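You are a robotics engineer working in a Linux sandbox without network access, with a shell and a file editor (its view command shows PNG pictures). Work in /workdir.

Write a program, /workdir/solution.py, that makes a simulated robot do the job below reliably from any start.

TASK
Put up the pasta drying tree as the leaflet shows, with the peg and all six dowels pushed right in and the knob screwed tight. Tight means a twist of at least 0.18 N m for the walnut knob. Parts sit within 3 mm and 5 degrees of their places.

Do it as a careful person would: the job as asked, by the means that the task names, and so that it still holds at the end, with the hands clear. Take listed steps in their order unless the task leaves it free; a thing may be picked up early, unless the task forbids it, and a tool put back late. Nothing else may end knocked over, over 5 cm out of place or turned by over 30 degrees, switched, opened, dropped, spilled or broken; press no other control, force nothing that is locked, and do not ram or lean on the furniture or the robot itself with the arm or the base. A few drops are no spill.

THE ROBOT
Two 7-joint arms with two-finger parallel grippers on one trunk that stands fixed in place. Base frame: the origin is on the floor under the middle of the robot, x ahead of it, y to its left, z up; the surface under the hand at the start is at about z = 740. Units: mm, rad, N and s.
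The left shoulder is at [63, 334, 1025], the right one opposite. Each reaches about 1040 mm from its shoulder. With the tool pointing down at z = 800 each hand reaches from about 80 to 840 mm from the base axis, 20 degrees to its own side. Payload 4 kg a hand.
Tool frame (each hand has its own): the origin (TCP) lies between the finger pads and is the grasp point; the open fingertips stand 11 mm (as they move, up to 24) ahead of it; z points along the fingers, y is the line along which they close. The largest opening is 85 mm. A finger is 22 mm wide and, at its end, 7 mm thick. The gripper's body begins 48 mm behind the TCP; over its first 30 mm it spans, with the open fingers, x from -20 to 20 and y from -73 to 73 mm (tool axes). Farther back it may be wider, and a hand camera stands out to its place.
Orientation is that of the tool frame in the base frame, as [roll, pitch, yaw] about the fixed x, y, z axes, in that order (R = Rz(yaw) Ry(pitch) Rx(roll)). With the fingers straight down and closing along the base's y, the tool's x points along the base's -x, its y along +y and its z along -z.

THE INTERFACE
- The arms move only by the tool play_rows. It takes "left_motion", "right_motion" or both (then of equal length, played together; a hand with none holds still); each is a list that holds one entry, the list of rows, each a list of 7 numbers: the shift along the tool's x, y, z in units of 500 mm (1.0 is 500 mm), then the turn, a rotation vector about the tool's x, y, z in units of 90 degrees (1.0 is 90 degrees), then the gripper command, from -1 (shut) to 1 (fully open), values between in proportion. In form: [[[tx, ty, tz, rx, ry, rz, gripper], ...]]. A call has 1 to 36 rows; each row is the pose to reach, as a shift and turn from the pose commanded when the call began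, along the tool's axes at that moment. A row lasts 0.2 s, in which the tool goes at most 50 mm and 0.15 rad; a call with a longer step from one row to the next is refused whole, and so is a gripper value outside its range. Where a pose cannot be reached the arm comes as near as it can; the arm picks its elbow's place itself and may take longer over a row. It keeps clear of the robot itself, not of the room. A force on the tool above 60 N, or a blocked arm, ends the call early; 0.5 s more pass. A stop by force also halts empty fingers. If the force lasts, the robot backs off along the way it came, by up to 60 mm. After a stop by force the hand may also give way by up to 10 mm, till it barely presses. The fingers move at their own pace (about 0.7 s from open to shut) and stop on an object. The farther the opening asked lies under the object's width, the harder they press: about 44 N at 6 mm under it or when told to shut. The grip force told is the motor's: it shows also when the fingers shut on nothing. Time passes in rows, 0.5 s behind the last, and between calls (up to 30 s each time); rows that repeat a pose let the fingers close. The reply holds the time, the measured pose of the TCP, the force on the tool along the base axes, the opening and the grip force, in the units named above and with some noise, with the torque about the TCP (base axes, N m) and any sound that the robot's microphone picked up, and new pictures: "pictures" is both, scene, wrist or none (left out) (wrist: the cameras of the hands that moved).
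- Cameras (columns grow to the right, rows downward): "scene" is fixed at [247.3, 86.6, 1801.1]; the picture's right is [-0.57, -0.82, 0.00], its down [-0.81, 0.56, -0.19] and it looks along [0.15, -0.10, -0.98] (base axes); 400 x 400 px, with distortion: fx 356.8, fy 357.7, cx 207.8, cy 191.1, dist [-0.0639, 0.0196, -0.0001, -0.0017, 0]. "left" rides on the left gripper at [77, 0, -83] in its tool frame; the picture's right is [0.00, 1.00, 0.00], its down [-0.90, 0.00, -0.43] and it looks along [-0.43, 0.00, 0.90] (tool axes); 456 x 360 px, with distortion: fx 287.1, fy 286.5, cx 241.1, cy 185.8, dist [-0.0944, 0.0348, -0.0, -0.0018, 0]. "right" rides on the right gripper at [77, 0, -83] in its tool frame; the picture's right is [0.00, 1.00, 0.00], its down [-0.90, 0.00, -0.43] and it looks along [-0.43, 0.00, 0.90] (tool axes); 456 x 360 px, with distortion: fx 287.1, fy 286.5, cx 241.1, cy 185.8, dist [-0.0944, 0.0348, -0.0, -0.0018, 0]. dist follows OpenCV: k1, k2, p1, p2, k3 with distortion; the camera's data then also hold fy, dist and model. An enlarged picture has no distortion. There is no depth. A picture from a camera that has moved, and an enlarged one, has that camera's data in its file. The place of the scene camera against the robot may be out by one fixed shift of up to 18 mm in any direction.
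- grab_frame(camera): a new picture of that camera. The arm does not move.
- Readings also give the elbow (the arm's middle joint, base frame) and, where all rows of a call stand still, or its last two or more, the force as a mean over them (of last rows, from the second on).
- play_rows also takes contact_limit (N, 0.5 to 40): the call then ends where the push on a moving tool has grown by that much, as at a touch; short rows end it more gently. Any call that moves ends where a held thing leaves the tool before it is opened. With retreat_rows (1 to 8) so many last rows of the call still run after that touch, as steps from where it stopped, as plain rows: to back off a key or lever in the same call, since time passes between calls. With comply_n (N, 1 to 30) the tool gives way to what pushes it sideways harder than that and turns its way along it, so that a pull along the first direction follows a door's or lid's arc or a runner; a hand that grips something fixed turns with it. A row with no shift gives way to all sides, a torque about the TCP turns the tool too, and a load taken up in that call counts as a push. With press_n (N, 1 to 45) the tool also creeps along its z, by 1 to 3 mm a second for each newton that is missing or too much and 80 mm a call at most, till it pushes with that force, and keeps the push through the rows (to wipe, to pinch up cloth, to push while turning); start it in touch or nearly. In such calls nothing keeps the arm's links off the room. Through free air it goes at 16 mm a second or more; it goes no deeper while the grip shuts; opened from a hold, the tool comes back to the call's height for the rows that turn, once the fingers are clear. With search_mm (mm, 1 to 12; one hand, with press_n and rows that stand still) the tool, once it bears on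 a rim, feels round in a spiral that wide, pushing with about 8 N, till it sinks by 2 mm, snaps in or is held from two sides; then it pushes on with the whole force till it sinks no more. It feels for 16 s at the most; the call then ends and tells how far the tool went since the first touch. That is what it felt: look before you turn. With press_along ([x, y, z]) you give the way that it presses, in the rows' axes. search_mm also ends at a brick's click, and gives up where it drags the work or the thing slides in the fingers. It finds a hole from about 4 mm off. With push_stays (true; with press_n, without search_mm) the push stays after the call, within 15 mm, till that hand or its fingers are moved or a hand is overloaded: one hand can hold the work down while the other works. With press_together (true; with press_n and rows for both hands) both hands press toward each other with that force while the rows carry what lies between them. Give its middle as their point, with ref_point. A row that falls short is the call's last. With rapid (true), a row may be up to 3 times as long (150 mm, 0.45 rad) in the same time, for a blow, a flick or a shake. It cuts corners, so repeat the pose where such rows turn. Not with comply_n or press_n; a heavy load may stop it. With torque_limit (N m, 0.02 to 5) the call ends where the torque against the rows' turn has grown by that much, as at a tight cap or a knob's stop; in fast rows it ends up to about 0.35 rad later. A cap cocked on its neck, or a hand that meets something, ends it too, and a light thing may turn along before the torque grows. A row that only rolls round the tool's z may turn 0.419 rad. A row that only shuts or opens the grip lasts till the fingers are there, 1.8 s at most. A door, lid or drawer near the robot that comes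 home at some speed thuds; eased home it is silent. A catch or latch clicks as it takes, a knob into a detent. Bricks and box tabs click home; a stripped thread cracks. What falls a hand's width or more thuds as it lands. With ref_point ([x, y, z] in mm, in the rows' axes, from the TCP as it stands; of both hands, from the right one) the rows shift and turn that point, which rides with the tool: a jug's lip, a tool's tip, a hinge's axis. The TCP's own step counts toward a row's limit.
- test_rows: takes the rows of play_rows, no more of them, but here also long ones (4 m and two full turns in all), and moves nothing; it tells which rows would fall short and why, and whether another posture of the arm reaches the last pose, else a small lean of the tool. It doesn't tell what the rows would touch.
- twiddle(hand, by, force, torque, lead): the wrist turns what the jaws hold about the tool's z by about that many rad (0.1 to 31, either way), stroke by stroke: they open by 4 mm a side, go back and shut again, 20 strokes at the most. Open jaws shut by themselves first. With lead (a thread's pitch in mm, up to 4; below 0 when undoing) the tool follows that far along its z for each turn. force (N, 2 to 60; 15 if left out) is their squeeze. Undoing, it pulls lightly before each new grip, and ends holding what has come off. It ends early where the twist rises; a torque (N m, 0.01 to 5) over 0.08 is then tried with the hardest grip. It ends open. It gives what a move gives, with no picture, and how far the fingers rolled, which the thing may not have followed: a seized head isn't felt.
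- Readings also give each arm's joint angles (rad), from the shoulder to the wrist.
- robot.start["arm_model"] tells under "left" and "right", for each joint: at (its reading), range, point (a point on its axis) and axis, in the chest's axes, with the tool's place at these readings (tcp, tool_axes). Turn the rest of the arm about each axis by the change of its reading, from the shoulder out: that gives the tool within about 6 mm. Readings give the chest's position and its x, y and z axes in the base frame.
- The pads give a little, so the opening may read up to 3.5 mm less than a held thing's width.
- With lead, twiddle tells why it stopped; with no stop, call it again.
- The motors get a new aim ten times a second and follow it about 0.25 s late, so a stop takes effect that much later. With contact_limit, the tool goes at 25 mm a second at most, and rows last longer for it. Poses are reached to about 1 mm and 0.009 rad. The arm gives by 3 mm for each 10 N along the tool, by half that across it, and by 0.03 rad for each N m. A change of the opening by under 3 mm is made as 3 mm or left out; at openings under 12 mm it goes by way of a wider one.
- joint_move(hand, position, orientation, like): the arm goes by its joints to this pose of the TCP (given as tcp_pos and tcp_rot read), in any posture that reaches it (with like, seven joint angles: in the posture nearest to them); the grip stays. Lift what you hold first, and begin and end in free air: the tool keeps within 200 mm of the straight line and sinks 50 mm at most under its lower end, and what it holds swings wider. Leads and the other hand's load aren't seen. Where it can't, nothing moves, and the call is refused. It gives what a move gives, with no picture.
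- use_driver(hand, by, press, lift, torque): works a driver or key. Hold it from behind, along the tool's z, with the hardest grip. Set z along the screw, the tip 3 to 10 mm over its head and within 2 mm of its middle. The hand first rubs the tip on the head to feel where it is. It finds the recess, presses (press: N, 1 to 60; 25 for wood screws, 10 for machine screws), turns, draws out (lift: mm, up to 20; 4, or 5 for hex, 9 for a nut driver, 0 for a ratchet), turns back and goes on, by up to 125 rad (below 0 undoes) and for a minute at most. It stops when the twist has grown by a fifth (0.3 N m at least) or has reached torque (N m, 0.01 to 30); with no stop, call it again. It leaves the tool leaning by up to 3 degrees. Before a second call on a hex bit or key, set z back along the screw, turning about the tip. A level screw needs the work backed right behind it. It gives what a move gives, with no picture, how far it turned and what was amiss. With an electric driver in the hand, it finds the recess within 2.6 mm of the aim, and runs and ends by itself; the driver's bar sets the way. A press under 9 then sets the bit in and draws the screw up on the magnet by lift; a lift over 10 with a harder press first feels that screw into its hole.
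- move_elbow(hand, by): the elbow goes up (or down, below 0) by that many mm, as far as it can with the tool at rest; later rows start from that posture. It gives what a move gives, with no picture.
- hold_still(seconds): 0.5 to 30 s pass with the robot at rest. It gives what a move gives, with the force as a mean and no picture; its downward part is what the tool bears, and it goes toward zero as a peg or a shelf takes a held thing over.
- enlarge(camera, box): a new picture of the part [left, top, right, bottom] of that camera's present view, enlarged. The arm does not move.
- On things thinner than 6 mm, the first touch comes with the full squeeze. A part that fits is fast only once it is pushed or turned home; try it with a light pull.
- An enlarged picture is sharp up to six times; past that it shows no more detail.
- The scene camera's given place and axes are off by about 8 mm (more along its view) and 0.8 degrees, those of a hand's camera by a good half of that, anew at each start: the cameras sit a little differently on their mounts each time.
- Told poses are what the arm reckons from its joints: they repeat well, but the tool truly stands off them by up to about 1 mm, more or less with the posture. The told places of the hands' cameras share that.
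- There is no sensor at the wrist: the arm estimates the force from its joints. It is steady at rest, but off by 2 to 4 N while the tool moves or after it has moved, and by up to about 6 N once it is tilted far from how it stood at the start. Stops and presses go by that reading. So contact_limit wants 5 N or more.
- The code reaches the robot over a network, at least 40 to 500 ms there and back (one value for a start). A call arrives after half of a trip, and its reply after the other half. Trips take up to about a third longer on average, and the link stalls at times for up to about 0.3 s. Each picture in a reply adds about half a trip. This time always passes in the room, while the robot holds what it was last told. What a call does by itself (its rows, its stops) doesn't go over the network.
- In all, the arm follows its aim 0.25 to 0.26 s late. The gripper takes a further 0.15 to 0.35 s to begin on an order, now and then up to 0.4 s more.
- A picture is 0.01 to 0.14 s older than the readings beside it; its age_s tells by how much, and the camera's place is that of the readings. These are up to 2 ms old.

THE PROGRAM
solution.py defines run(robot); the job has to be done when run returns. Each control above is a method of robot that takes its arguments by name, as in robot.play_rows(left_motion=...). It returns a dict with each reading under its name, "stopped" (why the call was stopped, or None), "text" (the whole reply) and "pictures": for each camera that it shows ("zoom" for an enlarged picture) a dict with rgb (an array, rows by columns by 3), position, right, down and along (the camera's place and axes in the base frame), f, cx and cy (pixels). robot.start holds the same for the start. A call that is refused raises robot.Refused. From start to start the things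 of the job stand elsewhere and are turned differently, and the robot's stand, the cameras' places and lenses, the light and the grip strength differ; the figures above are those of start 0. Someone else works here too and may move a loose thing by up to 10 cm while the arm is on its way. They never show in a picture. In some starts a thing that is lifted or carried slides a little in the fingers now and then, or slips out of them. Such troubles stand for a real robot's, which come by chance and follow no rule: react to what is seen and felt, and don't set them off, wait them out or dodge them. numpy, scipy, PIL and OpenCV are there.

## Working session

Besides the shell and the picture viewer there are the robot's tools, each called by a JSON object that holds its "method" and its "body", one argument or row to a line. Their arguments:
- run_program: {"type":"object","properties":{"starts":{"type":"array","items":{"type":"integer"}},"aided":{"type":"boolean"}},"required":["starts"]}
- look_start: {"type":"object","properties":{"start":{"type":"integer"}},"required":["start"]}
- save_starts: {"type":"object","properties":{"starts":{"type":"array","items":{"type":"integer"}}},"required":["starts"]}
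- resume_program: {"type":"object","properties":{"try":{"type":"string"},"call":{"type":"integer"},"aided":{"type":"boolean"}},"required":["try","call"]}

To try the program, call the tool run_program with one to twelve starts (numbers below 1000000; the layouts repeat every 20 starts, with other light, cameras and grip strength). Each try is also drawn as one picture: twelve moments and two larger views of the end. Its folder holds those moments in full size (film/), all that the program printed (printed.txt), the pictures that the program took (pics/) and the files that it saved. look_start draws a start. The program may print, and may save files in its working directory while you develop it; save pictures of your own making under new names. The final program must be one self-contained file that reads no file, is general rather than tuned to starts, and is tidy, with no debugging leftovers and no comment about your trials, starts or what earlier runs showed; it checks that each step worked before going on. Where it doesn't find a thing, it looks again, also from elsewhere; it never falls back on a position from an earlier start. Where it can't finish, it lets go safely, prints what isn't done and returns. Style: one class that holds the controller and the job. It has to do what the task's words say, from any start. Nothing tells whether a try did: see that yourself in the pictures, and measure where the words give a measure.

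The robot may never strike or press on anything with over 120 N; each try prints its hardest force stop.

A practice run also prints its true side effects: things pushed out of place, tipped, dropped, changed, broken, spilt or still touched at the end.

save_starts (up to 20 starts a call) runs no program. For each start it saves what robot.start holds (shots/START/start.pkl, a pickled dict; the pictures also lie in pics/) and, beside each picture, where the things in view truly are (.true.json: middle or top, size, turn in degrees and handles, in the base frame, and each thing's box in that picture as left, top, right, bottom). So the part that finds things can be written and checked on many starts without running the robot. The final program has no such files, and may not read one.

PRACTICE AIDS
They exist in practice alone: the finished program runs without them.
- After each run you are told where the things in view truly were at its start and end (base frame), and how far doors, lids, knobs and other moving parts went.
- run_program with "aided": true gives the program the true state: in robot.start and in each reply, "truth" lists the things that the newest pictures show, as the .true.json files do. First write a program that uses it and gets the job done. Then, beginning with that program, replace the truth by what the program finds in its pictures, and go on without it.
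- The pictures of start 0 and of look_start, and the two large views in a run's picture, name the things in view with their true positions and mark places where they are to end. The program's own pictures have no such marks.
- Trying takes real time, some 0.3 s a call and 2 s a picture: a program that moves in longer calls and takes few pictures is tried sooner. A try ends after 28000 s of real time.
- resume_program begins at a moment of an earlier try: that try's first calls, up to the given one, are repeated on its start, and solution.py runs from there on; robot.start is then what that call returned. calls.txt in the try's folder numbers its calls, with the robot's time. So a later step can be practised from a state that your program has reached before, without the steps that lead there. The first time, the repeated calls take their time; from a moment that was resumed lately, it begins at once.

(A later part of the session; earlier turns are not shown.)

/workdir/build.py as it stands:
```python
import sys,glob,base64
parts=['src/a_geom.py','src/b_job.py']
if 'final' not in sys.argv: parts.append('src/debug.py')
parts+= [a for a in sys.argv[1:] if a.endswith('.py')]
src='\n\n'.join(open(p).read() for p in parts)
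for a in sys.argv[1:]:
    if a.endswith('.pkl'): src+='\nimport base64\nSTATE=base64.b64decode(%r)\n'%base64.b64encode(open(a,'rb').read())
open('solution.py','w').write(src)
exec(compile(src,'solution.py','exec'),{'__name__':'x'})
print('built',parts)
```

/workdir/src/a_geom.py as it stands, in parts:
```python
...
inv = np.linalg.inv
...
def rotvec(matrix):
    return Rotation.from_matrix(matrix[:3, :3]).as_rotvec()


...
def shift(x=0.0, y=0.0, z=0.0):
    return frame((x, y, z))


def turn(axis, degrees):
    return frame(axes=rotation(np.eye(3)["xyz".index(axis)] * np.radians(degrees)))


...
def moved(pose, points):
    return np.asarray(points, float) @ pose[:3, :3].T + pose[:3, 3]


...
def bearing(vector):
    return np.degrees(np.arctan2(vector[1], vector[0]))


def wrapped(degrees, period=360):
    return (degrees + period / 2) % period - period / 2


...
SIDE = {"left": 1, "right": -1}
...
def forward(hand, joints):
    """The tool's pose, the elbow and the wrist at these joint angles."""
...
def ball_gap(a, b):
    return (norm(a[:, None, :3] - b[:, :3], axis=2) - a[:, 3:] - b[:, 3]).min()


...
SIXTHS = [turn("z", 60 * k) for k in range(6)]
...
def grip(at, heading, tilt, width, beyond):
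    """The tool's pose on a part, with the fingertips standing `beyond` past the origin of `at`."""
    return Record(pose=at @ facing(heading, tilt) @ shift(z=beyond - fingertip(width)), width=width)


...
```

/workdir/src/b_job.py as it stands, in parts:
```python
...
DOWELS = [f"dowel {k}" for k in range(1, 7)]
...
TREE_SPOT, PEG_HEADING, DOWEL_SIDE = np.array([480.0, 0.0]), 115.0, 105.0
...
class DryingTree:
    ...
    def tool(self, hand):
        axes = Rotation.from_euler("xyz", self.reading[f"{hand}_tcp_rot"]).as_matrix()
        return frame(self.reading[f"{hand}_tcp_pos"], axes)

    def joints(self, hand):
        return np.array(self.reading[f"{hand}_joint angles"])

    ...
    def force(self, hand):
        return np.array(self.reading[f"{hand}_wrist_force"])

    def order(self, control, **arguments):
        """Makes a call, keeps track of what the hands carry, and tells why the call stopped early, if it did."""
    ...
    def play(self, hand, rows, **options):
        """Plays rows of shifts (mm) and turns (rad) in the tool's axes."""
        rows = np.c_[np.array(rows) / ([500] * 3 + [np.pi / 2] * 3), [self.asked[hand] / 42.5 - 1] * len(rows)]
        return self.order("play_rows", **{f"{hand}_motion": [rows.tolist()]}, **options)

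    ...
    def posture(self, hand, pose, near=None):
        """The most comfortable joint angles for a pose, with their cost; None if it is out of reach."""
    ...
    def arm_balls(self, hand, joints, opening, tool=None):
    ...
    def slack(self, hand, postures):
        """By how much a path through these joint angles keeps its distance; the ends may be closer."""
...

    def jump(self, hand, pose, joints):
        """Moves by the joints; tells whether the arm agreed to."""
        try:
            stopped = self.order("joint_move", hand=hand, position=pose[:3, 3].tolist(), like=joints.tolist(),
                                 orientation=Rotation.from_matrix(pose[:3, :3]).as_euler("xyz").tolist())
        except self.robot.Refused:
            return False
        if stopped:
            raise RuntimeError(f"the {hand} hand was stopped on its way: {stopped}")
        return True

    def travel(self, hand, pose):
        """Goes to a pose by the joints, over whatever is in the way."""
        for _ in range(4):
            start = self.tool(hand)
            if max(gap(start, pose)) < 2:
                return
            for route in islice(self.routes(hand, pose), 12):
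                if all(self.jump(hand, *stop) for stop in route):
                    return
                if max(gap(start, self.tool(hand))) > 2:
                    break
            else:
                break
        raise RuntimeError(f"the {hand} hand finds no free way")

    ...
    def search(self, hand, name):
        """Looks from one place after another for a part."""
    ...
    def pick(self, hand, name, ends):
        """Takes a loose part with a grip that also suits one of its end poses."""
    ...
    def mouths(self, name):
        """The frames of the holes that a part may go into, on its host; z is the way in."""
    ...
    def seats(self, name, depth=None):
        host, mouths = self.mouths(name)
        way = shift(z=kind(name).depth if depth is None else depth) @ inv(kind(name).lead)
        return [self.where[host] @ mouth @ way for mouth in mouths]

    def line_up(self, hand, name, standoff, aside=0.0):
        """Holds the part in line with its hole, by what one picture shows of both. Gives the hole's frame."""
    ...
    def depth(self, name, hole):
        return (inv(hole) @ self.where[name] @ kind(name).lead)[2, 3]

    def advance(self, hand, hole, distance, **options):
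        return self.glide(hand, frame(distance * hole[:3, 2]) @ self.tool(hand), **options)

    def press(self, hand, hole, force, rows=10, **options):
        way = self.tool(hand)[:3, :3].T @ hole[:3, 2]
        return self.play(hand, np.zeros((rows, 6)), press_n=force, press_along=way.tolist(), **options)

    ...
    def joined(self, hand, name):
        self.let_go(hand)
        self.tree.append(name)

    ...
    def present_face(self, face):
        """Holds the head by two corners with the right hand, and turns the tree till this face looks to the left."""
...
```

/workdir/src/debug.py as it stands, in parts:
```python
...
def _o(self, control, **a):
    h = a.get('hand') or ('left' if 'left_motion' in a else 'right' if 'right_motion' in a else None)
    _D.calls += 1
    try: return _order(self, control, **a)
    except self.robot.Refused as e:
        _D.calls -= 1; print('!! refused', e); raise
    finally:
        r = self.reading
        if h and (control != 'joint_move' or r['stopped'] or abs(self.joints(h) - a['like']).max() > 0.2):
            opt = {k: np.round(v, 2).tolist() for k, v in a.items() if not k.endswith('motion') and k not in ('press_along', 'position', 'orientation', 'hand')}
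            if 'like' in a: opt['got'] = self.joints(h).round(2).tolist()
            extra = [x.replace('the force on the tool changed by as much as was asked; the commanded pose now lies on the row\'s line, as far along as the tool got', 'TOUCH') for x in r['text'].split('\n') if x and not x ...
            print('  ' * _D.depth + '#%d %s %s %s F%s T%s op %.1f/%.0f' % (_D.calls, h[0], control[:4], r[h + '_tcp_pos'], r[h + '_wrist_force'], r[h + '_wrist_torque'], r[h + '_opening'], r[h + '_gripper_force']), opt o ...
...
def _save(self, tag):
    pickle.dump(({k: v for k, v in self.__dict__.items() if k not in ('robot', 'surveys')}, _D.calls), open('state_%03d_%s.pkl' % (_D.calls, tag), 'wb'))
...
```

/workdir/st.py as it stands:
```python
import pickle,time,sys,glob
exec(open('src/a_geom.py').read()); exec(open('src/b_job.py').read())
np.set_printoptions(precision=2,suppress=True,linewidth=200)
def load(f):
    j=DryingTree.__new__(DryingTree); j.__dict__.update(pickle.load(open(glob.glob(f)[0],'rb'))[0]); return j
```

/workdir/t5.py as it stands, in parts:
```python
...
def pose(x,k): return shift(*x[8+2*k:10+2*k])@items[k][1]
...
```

View /workdir/view/a.png

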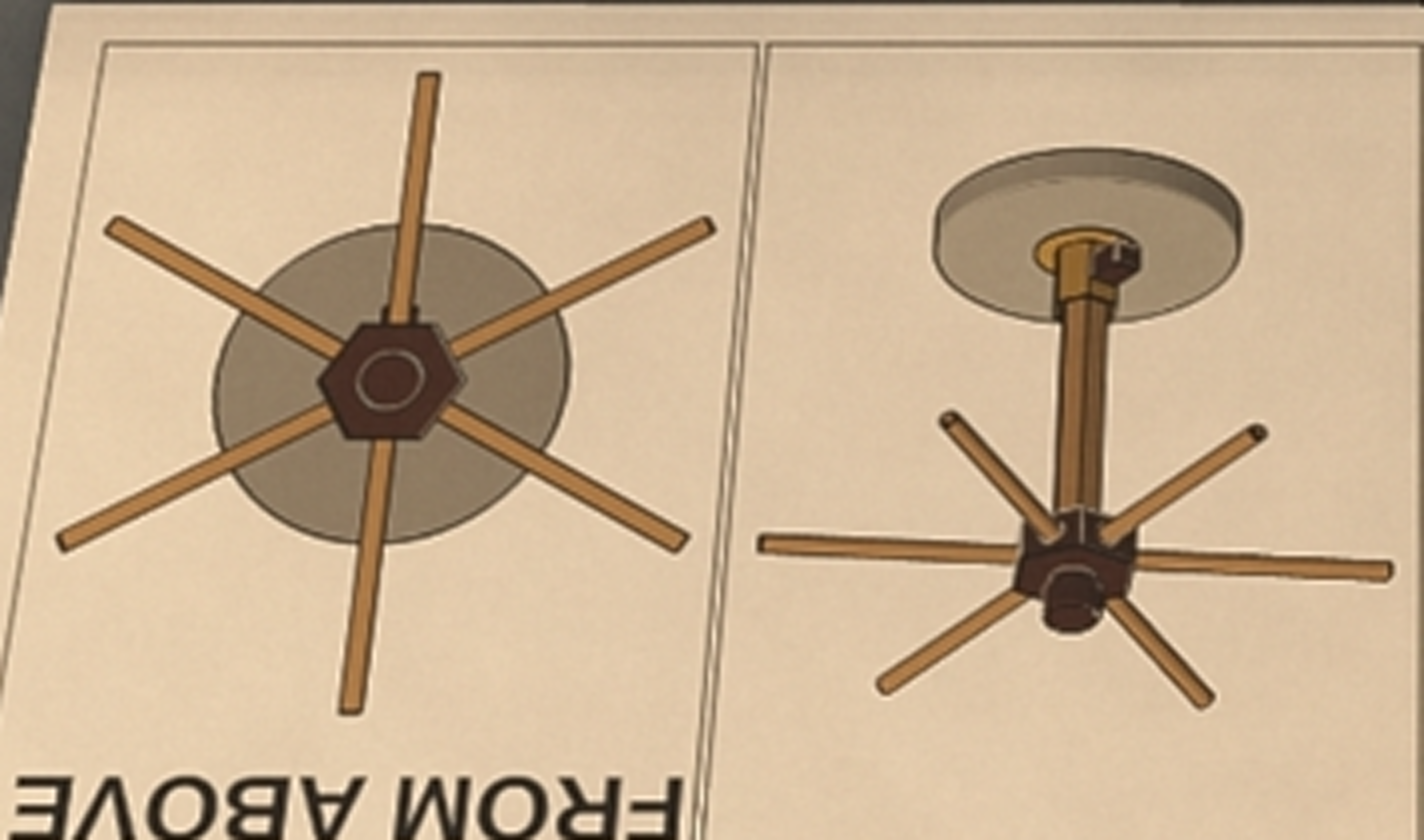

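```bash
cd /workdir && cat > e3.py <<'E'
def experiment(job):
    job.doubts={}
    job.tree.append('knob'); job.where['knob']=job.where['head']@shift(z=26)
    job.where['peg']=job.where['foot']@job.mouths('peg')[1][0]
    job.where['post']=job.where['foot']@shift(z=26)
    for d in DOWELS: job.where.pop(d,None)
    job.search('left','dowel 1')
    face=min(range(6),key=lambda k:abs(wrapped(DOWEL_SIDE-bearing(-(job.where['head']@SIXTHS[k])[:3,0]))))
    job.present_face(face)
    name='dowel 1'
    job.pick("left", name, job.seats(name))
    hole=job.line_up("left", name, 8)
    _save(job,'lined')
    R0=job.tool('right'); F0={h:job.force(h) for h in SIDE}; L0=job.tool('left')
    def say(t):
        r=hole[:3,:3].T@(job.tool('right')[:3,3]-R0[:3,3])
        print('**',t,'depth %.1f'%(job.depth(name,hole)-r[2]),'R moved',r.round(1),np.degrees(hole[:3,:3].T@rotvec(job.tool('right')@inv(R0))).round(1),'Lrot',np.degrees(hole[:3,:3].T@rotvec(job.tool('left')@inv(L0))).round(1),'FL',(hole[:3,:3].T@(job.force('left')-F0['left'])).round(1),'FR',(hole[:3,:3].T@(job.force('right')-F0['right'])).round(1))
    print(hole)
    job.advance('left',hole,28,step=2,contact_limit=6); say('touch')
    job.press('left',hole,10,6); say('press10')
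    way=job.tool('left')[:3,:3].T@hole[:3,2]
    for ax in (0,1):
        a=job.tool('left')[:3,:3].T@hole[:3,ax]
        rows=[np.r_[0,0,0,a*np.radians(d)] for d in (0.7,1.4,2,2,1,0,-1,-2,-2,-1,0,0,0)]
        job.play('left',rows,press_n=10,press_along=way.tolist(),ref_point=moved(inv(job.tool('left')),hole[:3,3]).tolist()); say('wiggle%d'%ax)
    for f in (12,18,24):
        z=lambda h:[[[0]*6+[-1]]*8]
        job.order('play_rows',left_motion=z('left'),right_motion=z('right'),press_n=f,press_together=True,ref_point=[0,0,0]); say('together%d'%f); print([x for x in job.reading['text'].split('\n') if not x.startswith(('left','right','chest','t:'))])
    job.order('play_rows',left_motion=z('left'),right_motion=z('right'),press_n=1,press_together=True,ref_point=[0,0,0]); say('together1')
    job.joined("left", name)
E
python3 - <<'E'
b=open('/workdir/src/b_job.py').read()
i=b.index('    def jump('); k=b.index('    def travel')
b=b[:i]+'''    def jump(self, hand, pose, joints, splits=2):
        """Moves by the joints, in shorter stages if need be; tells whether the arm agreed to."""
        try:
            stopped = self.order("joint_move", hand=hand, position=pose[:3, 3].tolist(), like=joints.tolist(),
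                                 orientation=Rotation.from_matrix(pose[:3, :3]).as_euler("xyz").tolist())
        except self.robot.Refused:
            halfway = (self.joints(hand) + joints) / 2
            return (splits > 0 and self.slack(hand, [self.joints(hand), joints]) > -8
                    and self.jump(hand, forward(hand, halfway)[0], halfway, splits - 1)
                    and self.jump(hand, pose, joints, splits - 1))
        if stopped:
            raise RuntimeError(f"the {hand} hand was stopped on its way: {stopped}")
        return True

'''+b[k:]
open('/workdir/src/b_job.py','w').write(b)
E
python3 build.py e3.py runs/011_start7/state_191_end.pkl
```

```text
built ['src/a_geom.py', 'src/b_job.py', 'src/debug.py', 'e3.py']
```

{"method": "resume_program", "body": {
  "try": "011_start7",
  "call": 191
}}

```text
start 7: the program ran to its end; ended at 730 s after 36 calls; force stops 0; side effects: gk tree head is still touched; gk tree arm4 is still touched; picture: runs/016_start7/film.png
truly, at the start (base frame, mm): marble foot middle [507.0, 45.0, 773.0], turned 124.0 degrees; beech post middle [582.0, -229.0, 751.0], turned -18.0 degrees; walnut peg middle [331.0, -193.0, 748.0], turned 178.0 degrees; walnut head middle [393.0, -126.0, 753.0], turned 175.0 degrees; beech dowel middle [601.0, 411.0, 761.0], turned -36.0 degrees; beech dowel middle [581.0, 384.0, 761.0], turned -36.0 degrees; beech dowel middle [561.0, 356.0, 761.0], turned -36.0 degrees; beech dowel middle [541.0, 329.0, 761.0], turned -36.0 degrees; beech dowel middle [521.0, 301.0, 761.0], turned -36.0 degrees; beech dowel middle [501.0, 274.0, 761.0], turned -36.0 degrees; walnut knob middle [404.0, -261.0, 754.0], turned -126.0 degrees; dowel rest middle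 [551.0, 342.0, 750.0], turned -126.0 degrees; leaflet middle [827.0, 79.0, 873.0], turned -94.0 degrees
truly, at the end (base frame, mm): marble foot middle [510.0, 49.0, 773.0], turned 18.0 degrees; beech post middle [510.0, 48.0, 880.0], turned -164.0 degrees; walnut peg middle [512.0, 42.0, 787.0], turned 17.0 degrees; walnut head middle [511.0, 46.0, 969.0], turned -165.0 degrees; beech dowel middle [601.0, 411.0, 761.0], turned -36.0 degrees; beech dowel middle [581.0, 384.0, 761.0], turned -36.0 degrees; beech dowel middle [561.0, 356.0, 761.0], turned -36.0 degrees; beech dowel middle [541.0, 329.0, 761.0], turned -36.0 degrees; beech dowel middle [486.0, 136.0, 968.0], turned 106.0 degrees; beech dowel middle [501.0, 274.0, 761.0], turned -36.0 degrees; walnut knob middle [511.0, 46.0, 996.0], turned 105.0 degrees; dowel rest middle [551.0, 342.0, 750.0], turned -126.0 degrees; leaflet middle [827.0, 79.0, 873.0], turned -94.0 degrees
calls 226 t 729.9 tree ['foot', 'post', 'peg', 'head', 'knob']
!! refused it found no way there; nothing moved
Error UFuncTypeError(<ufunc 'multiply'>, 'same_kind', dtype('float64'), dtype('bool'), 2) [('experiment', 1262), ('_o', 1173), ('round', 3710), ('_wrapfunc', 54), ('_wrapit', 46)]
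```

```bash
cd /workdir && grep -A100 "> line_up" runs/016_start7/log.txt | grep -v "^ *#2.. l play" | cut -c1-240
```

```text
> line_up(left, dowel 1, 8) #214
  > travel(left, [465.8 200.6 982.1]) #214
!! refused it found no way there; nothing moved
    #215 l join [545.1, 283.9, 924.4] F[1.6, -2.6, 0.0] T[0.28, 0.39, -0.07] op 10.0/39 {'like': [-0.88, 0.43, -1.05, 1.97, -0.29, 0.73, 1.4], 'got': [0.37, 0.97, 0.36, 0.91, 0.01, 1.83, -2.58]}
  fit #220 dowel 1 True score 0.84 at [477.9 157.  968.8] moved [-0.4 -0.3 -0.5] rot [ 0.3  0.1 -0.3]
  fit #220 head True score 0.76 at [507.5  49.4 969.1] moved [-1.  -0.6  0. ] rot [-0.1 -0.1 -0.6]
[[  0.     0.96   0.26 499.86]
 [ -0.     0.26  -0.96  77.42]
 [ -1.     0.     0.   969.05]
 [  0.     0.     0.     1.  ]]
** touch depth 6.6 R moved [-0.1 -0.   0.4] [-0.  0.  0.] Lrot [-0.1  0.   0.1] FL [-0.4  0.3 -1.6] FR [-0.  -0.5 -0.9]
** press10 depth 7.2 R moved [-0.2  0.8  2.1] [-0.1  0.1 -0.1] Lrot [0.  0.1 0. ] FL [-2.2 -0.6 -8.3] FR [-0.1 -0.2  1.3]
** wiggle0 depth 7.4 R moved [-0.2  1.1  3.6] [-0.1 -0.1 -0.1] Lrot [-0.  -0.1 -0.1] FL [-2.8 -0.6 -9.7] FR [ 0.  -0.   2.8]
** wiggle1 depth 8.1 R moved [-0.2  1.2  4.3] [-0.1 -0.2  0. ] Lrot [-0.3 -0.3  0.1] FL [-0.5 -1.2 -8.6] FR [0.1 0.4 3.5]
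Error UFuncTypeError(<ufunc 'multiply'>, 'same_kind', dtype('float64'), dtype('bool'), 2) [('experiment', 1262), ('_o', 1173), ('round', 3710), ('_wrapfunc', 54), ('_wrapit', 46)]
```

```bash
cd /workdir && sed -i 's/opt = {k: np.round(v, 2).tolist() for/opt = {k: np.round(np.array(v, float), 2).tolist() for/' src/debug.py && ls runs/016_start7/*.pkl && cat > e4.py <<'E'
def experiment(job):
    name='dowel 1'; hole=job.where['head']@job.mouths(name)[1][0]
    R0=job.tool('right'); F0={h:job.force(h) for h in SIDE}; L0=job.tool('left')
    def say(t):
        r=hole[:3,:3].T@(job.tool('right')[:3,3]-R0[:3,3])
        print('**',t,'depth %.1f'%(job.depth(name,hole)-r[2]),'R moved',r.round(1),np.degrees(hole[:3,:3].T@rotvec(job.tool('right')@inv(R0))).round(1),'Lrot',np.degrees(hole[:3,:3].T@rotvec(job.tool('left')@inv(L0))).round(1),'FL',(hole[:3,:3].T@(job.force('left')-F0['left'])).round(1),'FR',(hole[:3,:3].T@(job.force('right')-F0['right'])).round(1),'t',job.reading['t'])
    job.advance('left',hole,28,step=2,contact_limit=6); say('touch')
    for f in (8,12,12,16,16,20,20,24,24,28):
        z=lambda h:[[[0]*6+[-1]]*8]
        job.order('play_rows',left_motion=z('left'),right_motion=z('right'),press_n=f,press_together=True,ref_point=[0,0,0]); say('together%d'%f); print([x for x in job.reading['text'].split('\n') if not x.startswith(('left','right','chest','t:'))])
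    job.order('play_rows',left_motion=z('left'),right_motion=z('right'),press_n=1,press_together=True,ref_point=[0,0,0]); say('together1')
    job.joined("left", name)
E
python3 build.py e4.py runs/016_start7/state_*_lined.pkl
```

```text
runs/016_start7/state_221_lined.pkl
runs/016_start7/state_226_end.pkl
built ['src/a_geom.py', 'src/b_job.py', 'src/debug.py', 'e4.py']
```

{"method": "resume_program", "body": {
  "try": "016_start7",
  "call": 221
}}

```text
start 7: the program ran to its end; ended at 746 s after 14 calls; force stops 0; side effects: gk tree head is still touched; gk tree arm4 is still touched; picture: runs/017_start7/film.png
truly, at the start (base frame, mm): marble foot middle [507.0, 45.0, 773.0], turned 124.0 degrees; beech post middle [582.0, -229.0, 751.0], turned -18.0 degrees; walnut peg middle [331.0, -193.0, 748.0], turned 178.0 degrees; walnut head middle [393.0, -126.0, 753.0], turned 175.0 degrees; beech dowel middle [601.0, 411.0, 761.0], turned -36.0 degrees; beech dowel middle [581.0, 384.0, 761.0], turned -36.0 degrees; beech dowel middle [561.0, 356.0, 761.0], turned -36.0 degrees; beech dowel middle [541.0, 329.0, 761.0], turned -36.0 degrees; beech dowel middle [521.0, 301.0, 761.0], turned -36.0 degrees; beech dowel middle [501.0, 274.0, 761.0], turned -36.0 degrees; walnut knob middle [404.0, -261.0, 754.0], turned -126.0 degrees; dowel rest middle [551.0, 342.0, 750.0], turned -126.0 degrees; leaflet middle [827.0, 79.0, 873.0], turned -94.0 degrees
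truly, at the end (base frame, mm): marble foot middle [511.0, 43.0, 773.0], turned 16.0 degrees; beech post middle [510.0, 41.0, 880.0], turned -164.0 degrees; walnut peg middle [513.0, 36.0, 787.0], turned 15.0 degrees; walnut head middle [510.0, 39.0, 969.0], turned -165.0 degrees; beech dowel middle [601.0, 411.0, 761.0], turned -36.0 degrees; beech dowel middle [581.0, 384.0, 761.0], turned -36.0 degrees; beech dowel middle [561.0, 356.0, 761.0], turned -36.0 degrees; beech dowel middle [541.0, 329.0, 761.0], turned -36.0 degrees; beech dowel middle [487.0, 121.0, 969.0], turned 105.0 degrees; beech dowel middle [501.0, 274.0, 761.0], turned -36.0 degrees; walnut knob middle [509.0, 39.0, 996.0], turned 105.0 degrees; dowel rest middle [551.0, 342.0, 750.0], turned -126.0 degrees; leaflet middle [827.0, 79.0, 873.0], turned -94.0 degrees
calls 235 t 746.2 tree ['foot', 'post', 'peg', 'head', 'knob', 'dowel 1']
```

```bash
cd /workdir && cat runs/017_start7/log.txt | grep -v "^ *#2.. l play" | awk '!s[$0]++' | cut -c1-240
```

```text
** touch depth 6.5 R moved [-0.3  0.3  0.5] [-0.1  0.   0. ] Lrot [ 0.2 -0.1  0.1] FL [-0.9  1.3 -0.6] FR [ 0.   0.7 -0.1] t 719.1
** together8 depth 6.6 R moved [-0.2  0.6  0.4] [-0.1 -0.1 -0.2] Lrot [-0.   0.1  0.2] FL [-2.2  1.  -7.6] FR [-1.2 -1.3  6.1] t 721.4
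[]
** together12 depth 7.2 R moved [-0.2  1.   0.4] [ 0.1 -0.4 -0.3] Lrot [-0.1  0.1  0.2] FL [ -2.9   0.7 -12.3] FR [-1.6 -1.8  9.7] t 723.7
** together12 depth 7.2 R moved [-0.2  1.   0.4] [ 0.1 -0.4 -0.3] Lrot [-0.1  0.1  0.2] FL [ -2.7   0.8 -12.2] FR [-1.5 -1.9  9.7] t 725.9
** together16 depth 17.4 R moved [ 0.1  1.8 -2.4] [ 0.4 -0.8 -0.3] Lrot [-0.2  0.4  0.1] FL [ -0.3   0.9 -12.1] FR [-1.5 -2.3 13.1] t 728.1
** together16 depth 21.0 R moved [-0.   2.6 -4.5] [ 0.7 -0.9 -0.4] Lrot [-0.4  0.5  0.1] FL [ -0.9   0.6 -14.7] FR [-2.7 -1.  15.7] t 730.6
** together20 depth 23.0 R moved [ 0.4  3.5 -5.1] [ 1.2 -1.  -0.4] Lrot [-0.4  0.5  0.2] FL [ -2.4  -0.4 -18.5] FR [-1.2 -1.  17.9] t 732.9
** together20 depth 24.1 R moved [ 0.4  3.2 -5.8] [ 1.2 -1.  -0.4] Lrot [-0.4  0.5  0.2] FL [ -3.8  -0.7 -19.1] FR [-1.2 -1.  18.3] t 735.1
** together24 depth 56.2 R moved [ -0.5  -0.  -27.5] [ 0.4  0.5 -0.4] Lrot [0.1 0.2 0.3] FL [ 2.  -0.7  0.7] FR [ 1.2  3.4 -1.8] t 736.8
['stopped in row 6 (right hand): the held thing left the tool; the commanded pose is now the measured one']
** together24 depth 59.9 R moved [ -1.2   3.  -28.3] [ 0.6  0.6 -0.4] Lrot [-0.3 -0.3  0.1] FL [ -0.2  -2.1 -25.8] FR [-2.2 -2.4 20.1] t 739.0
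** together28 depth 59.8 R moved [ -1.4   3.6 -27.9] [ 0.7  0.6 -0.3] Lrot [-0.4 -0.3  0.2] FL [ -0.5  -2.3 -30. ] FR [-2.3 -2.5 23.3] t 741.3
** together1 depth 59.9 R moved [ -1.5  -0.2 -29.2] [ 0.3  0.9 -0.3] Lrot [-0.1 -0.2  0.3] FL [ 0.5 -2.1 -0.4] FR [-0.6  3.7 -0.6] t 743.5
> let_go(left) #233
```

```bash
cd /workdir
cat > /tmp/a.py <<'E'
from st import *
j=load('runs/016_start7/state_221*')
L=j.load['left']
for x,y in ((420,-60),(420,40),(470,-10),(520,-60),(520,40),(560,0)):
  head=shift(x,y,956)@turn('z',DOWEL_SIDE+180); j.where['head']=head
  out=[]
  t=j.seats('dowel 1',19)[0]@inv(L.pose); pl=j.posture('left',t)
  for h in (120,180,240):
    hold=grip(shift(z=9),h,0,67,0).pose
    p=j.posture('right',head@hold); q=j.posture('right',shift(z=45)@head@turn('z',60)@hold)
    out.append('h%d j7 %.1f..%.1f cost %.1f %.1f gap %.0f'%(h,q.joints[6],p.joints[6],q.cost,p.cost,ball_gap(j.arm_balls('left',pl.joints,10,t),j.arm_balls('right',p.joints,67))))
  print(x,y,round(pl.cost,1),*out,sep=' | ')
E
python3 - <<'E'
exec(open('/tmp/a.py').read())
E
```

```text
420 | -60 | 0.1 | h120 j7 -2.3..2.7 cost 0.0 0.2 gap 7 | h180 j7 -1.2..-2.3 cost 0.0 0.0 gap 18 | h240 j7 -0.2..-1.3 cost 0.0 0.0 gap 7
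420 | 40 | 0.2 | h120 j7 -2.4..2.6 cost 0.0 0.1 gap 7 | h180 j7 -1.3..-2.4 cost 0.0 0.0 gap 18 | h240 j7 -0.3..-1.4 cost 0.0 0.0 gap 7
470 | -10 | 0.0 | h120 j7 -2.3..2.7 cost 0.0 0.3 gap 7 | h180 j7 -1.2..-2.3 cost 0.0 0.0 gap 18 | h240 j7 -0.2..-1.2 cost 0.0 0.0 gap 7
520 | -60 | 0.0 | h120 j7 -2.1..-2.7 cost 0.0 0.7 gap 7 | h180 j7 -1.1..-2.1 cost 0.0 0.0 gap 18 | h240 j7 -0.0..-1.1 cost 0.0 0.0 gap 7
520 | 40 | 0.0 | h120 j7 -2.2..2.8 cost 0.0 0.8 gap 7 | h180 j7 -1.1..-2.2 cost 0.0 0.0 gap 18 | h240 j7 -0.1..-1.2 cost 0.0 0.0 gap 7
560 | 0 | 0.0 | h120 j7 -2.1..-2.8 cost 0.1 1.0 gap 7 | h180 j7 -1.0..-2.1 cost 0.1 0.0 gap 18 | h240 j7 0.0..-1.1 cost 0.1 0.0 gap 7
```

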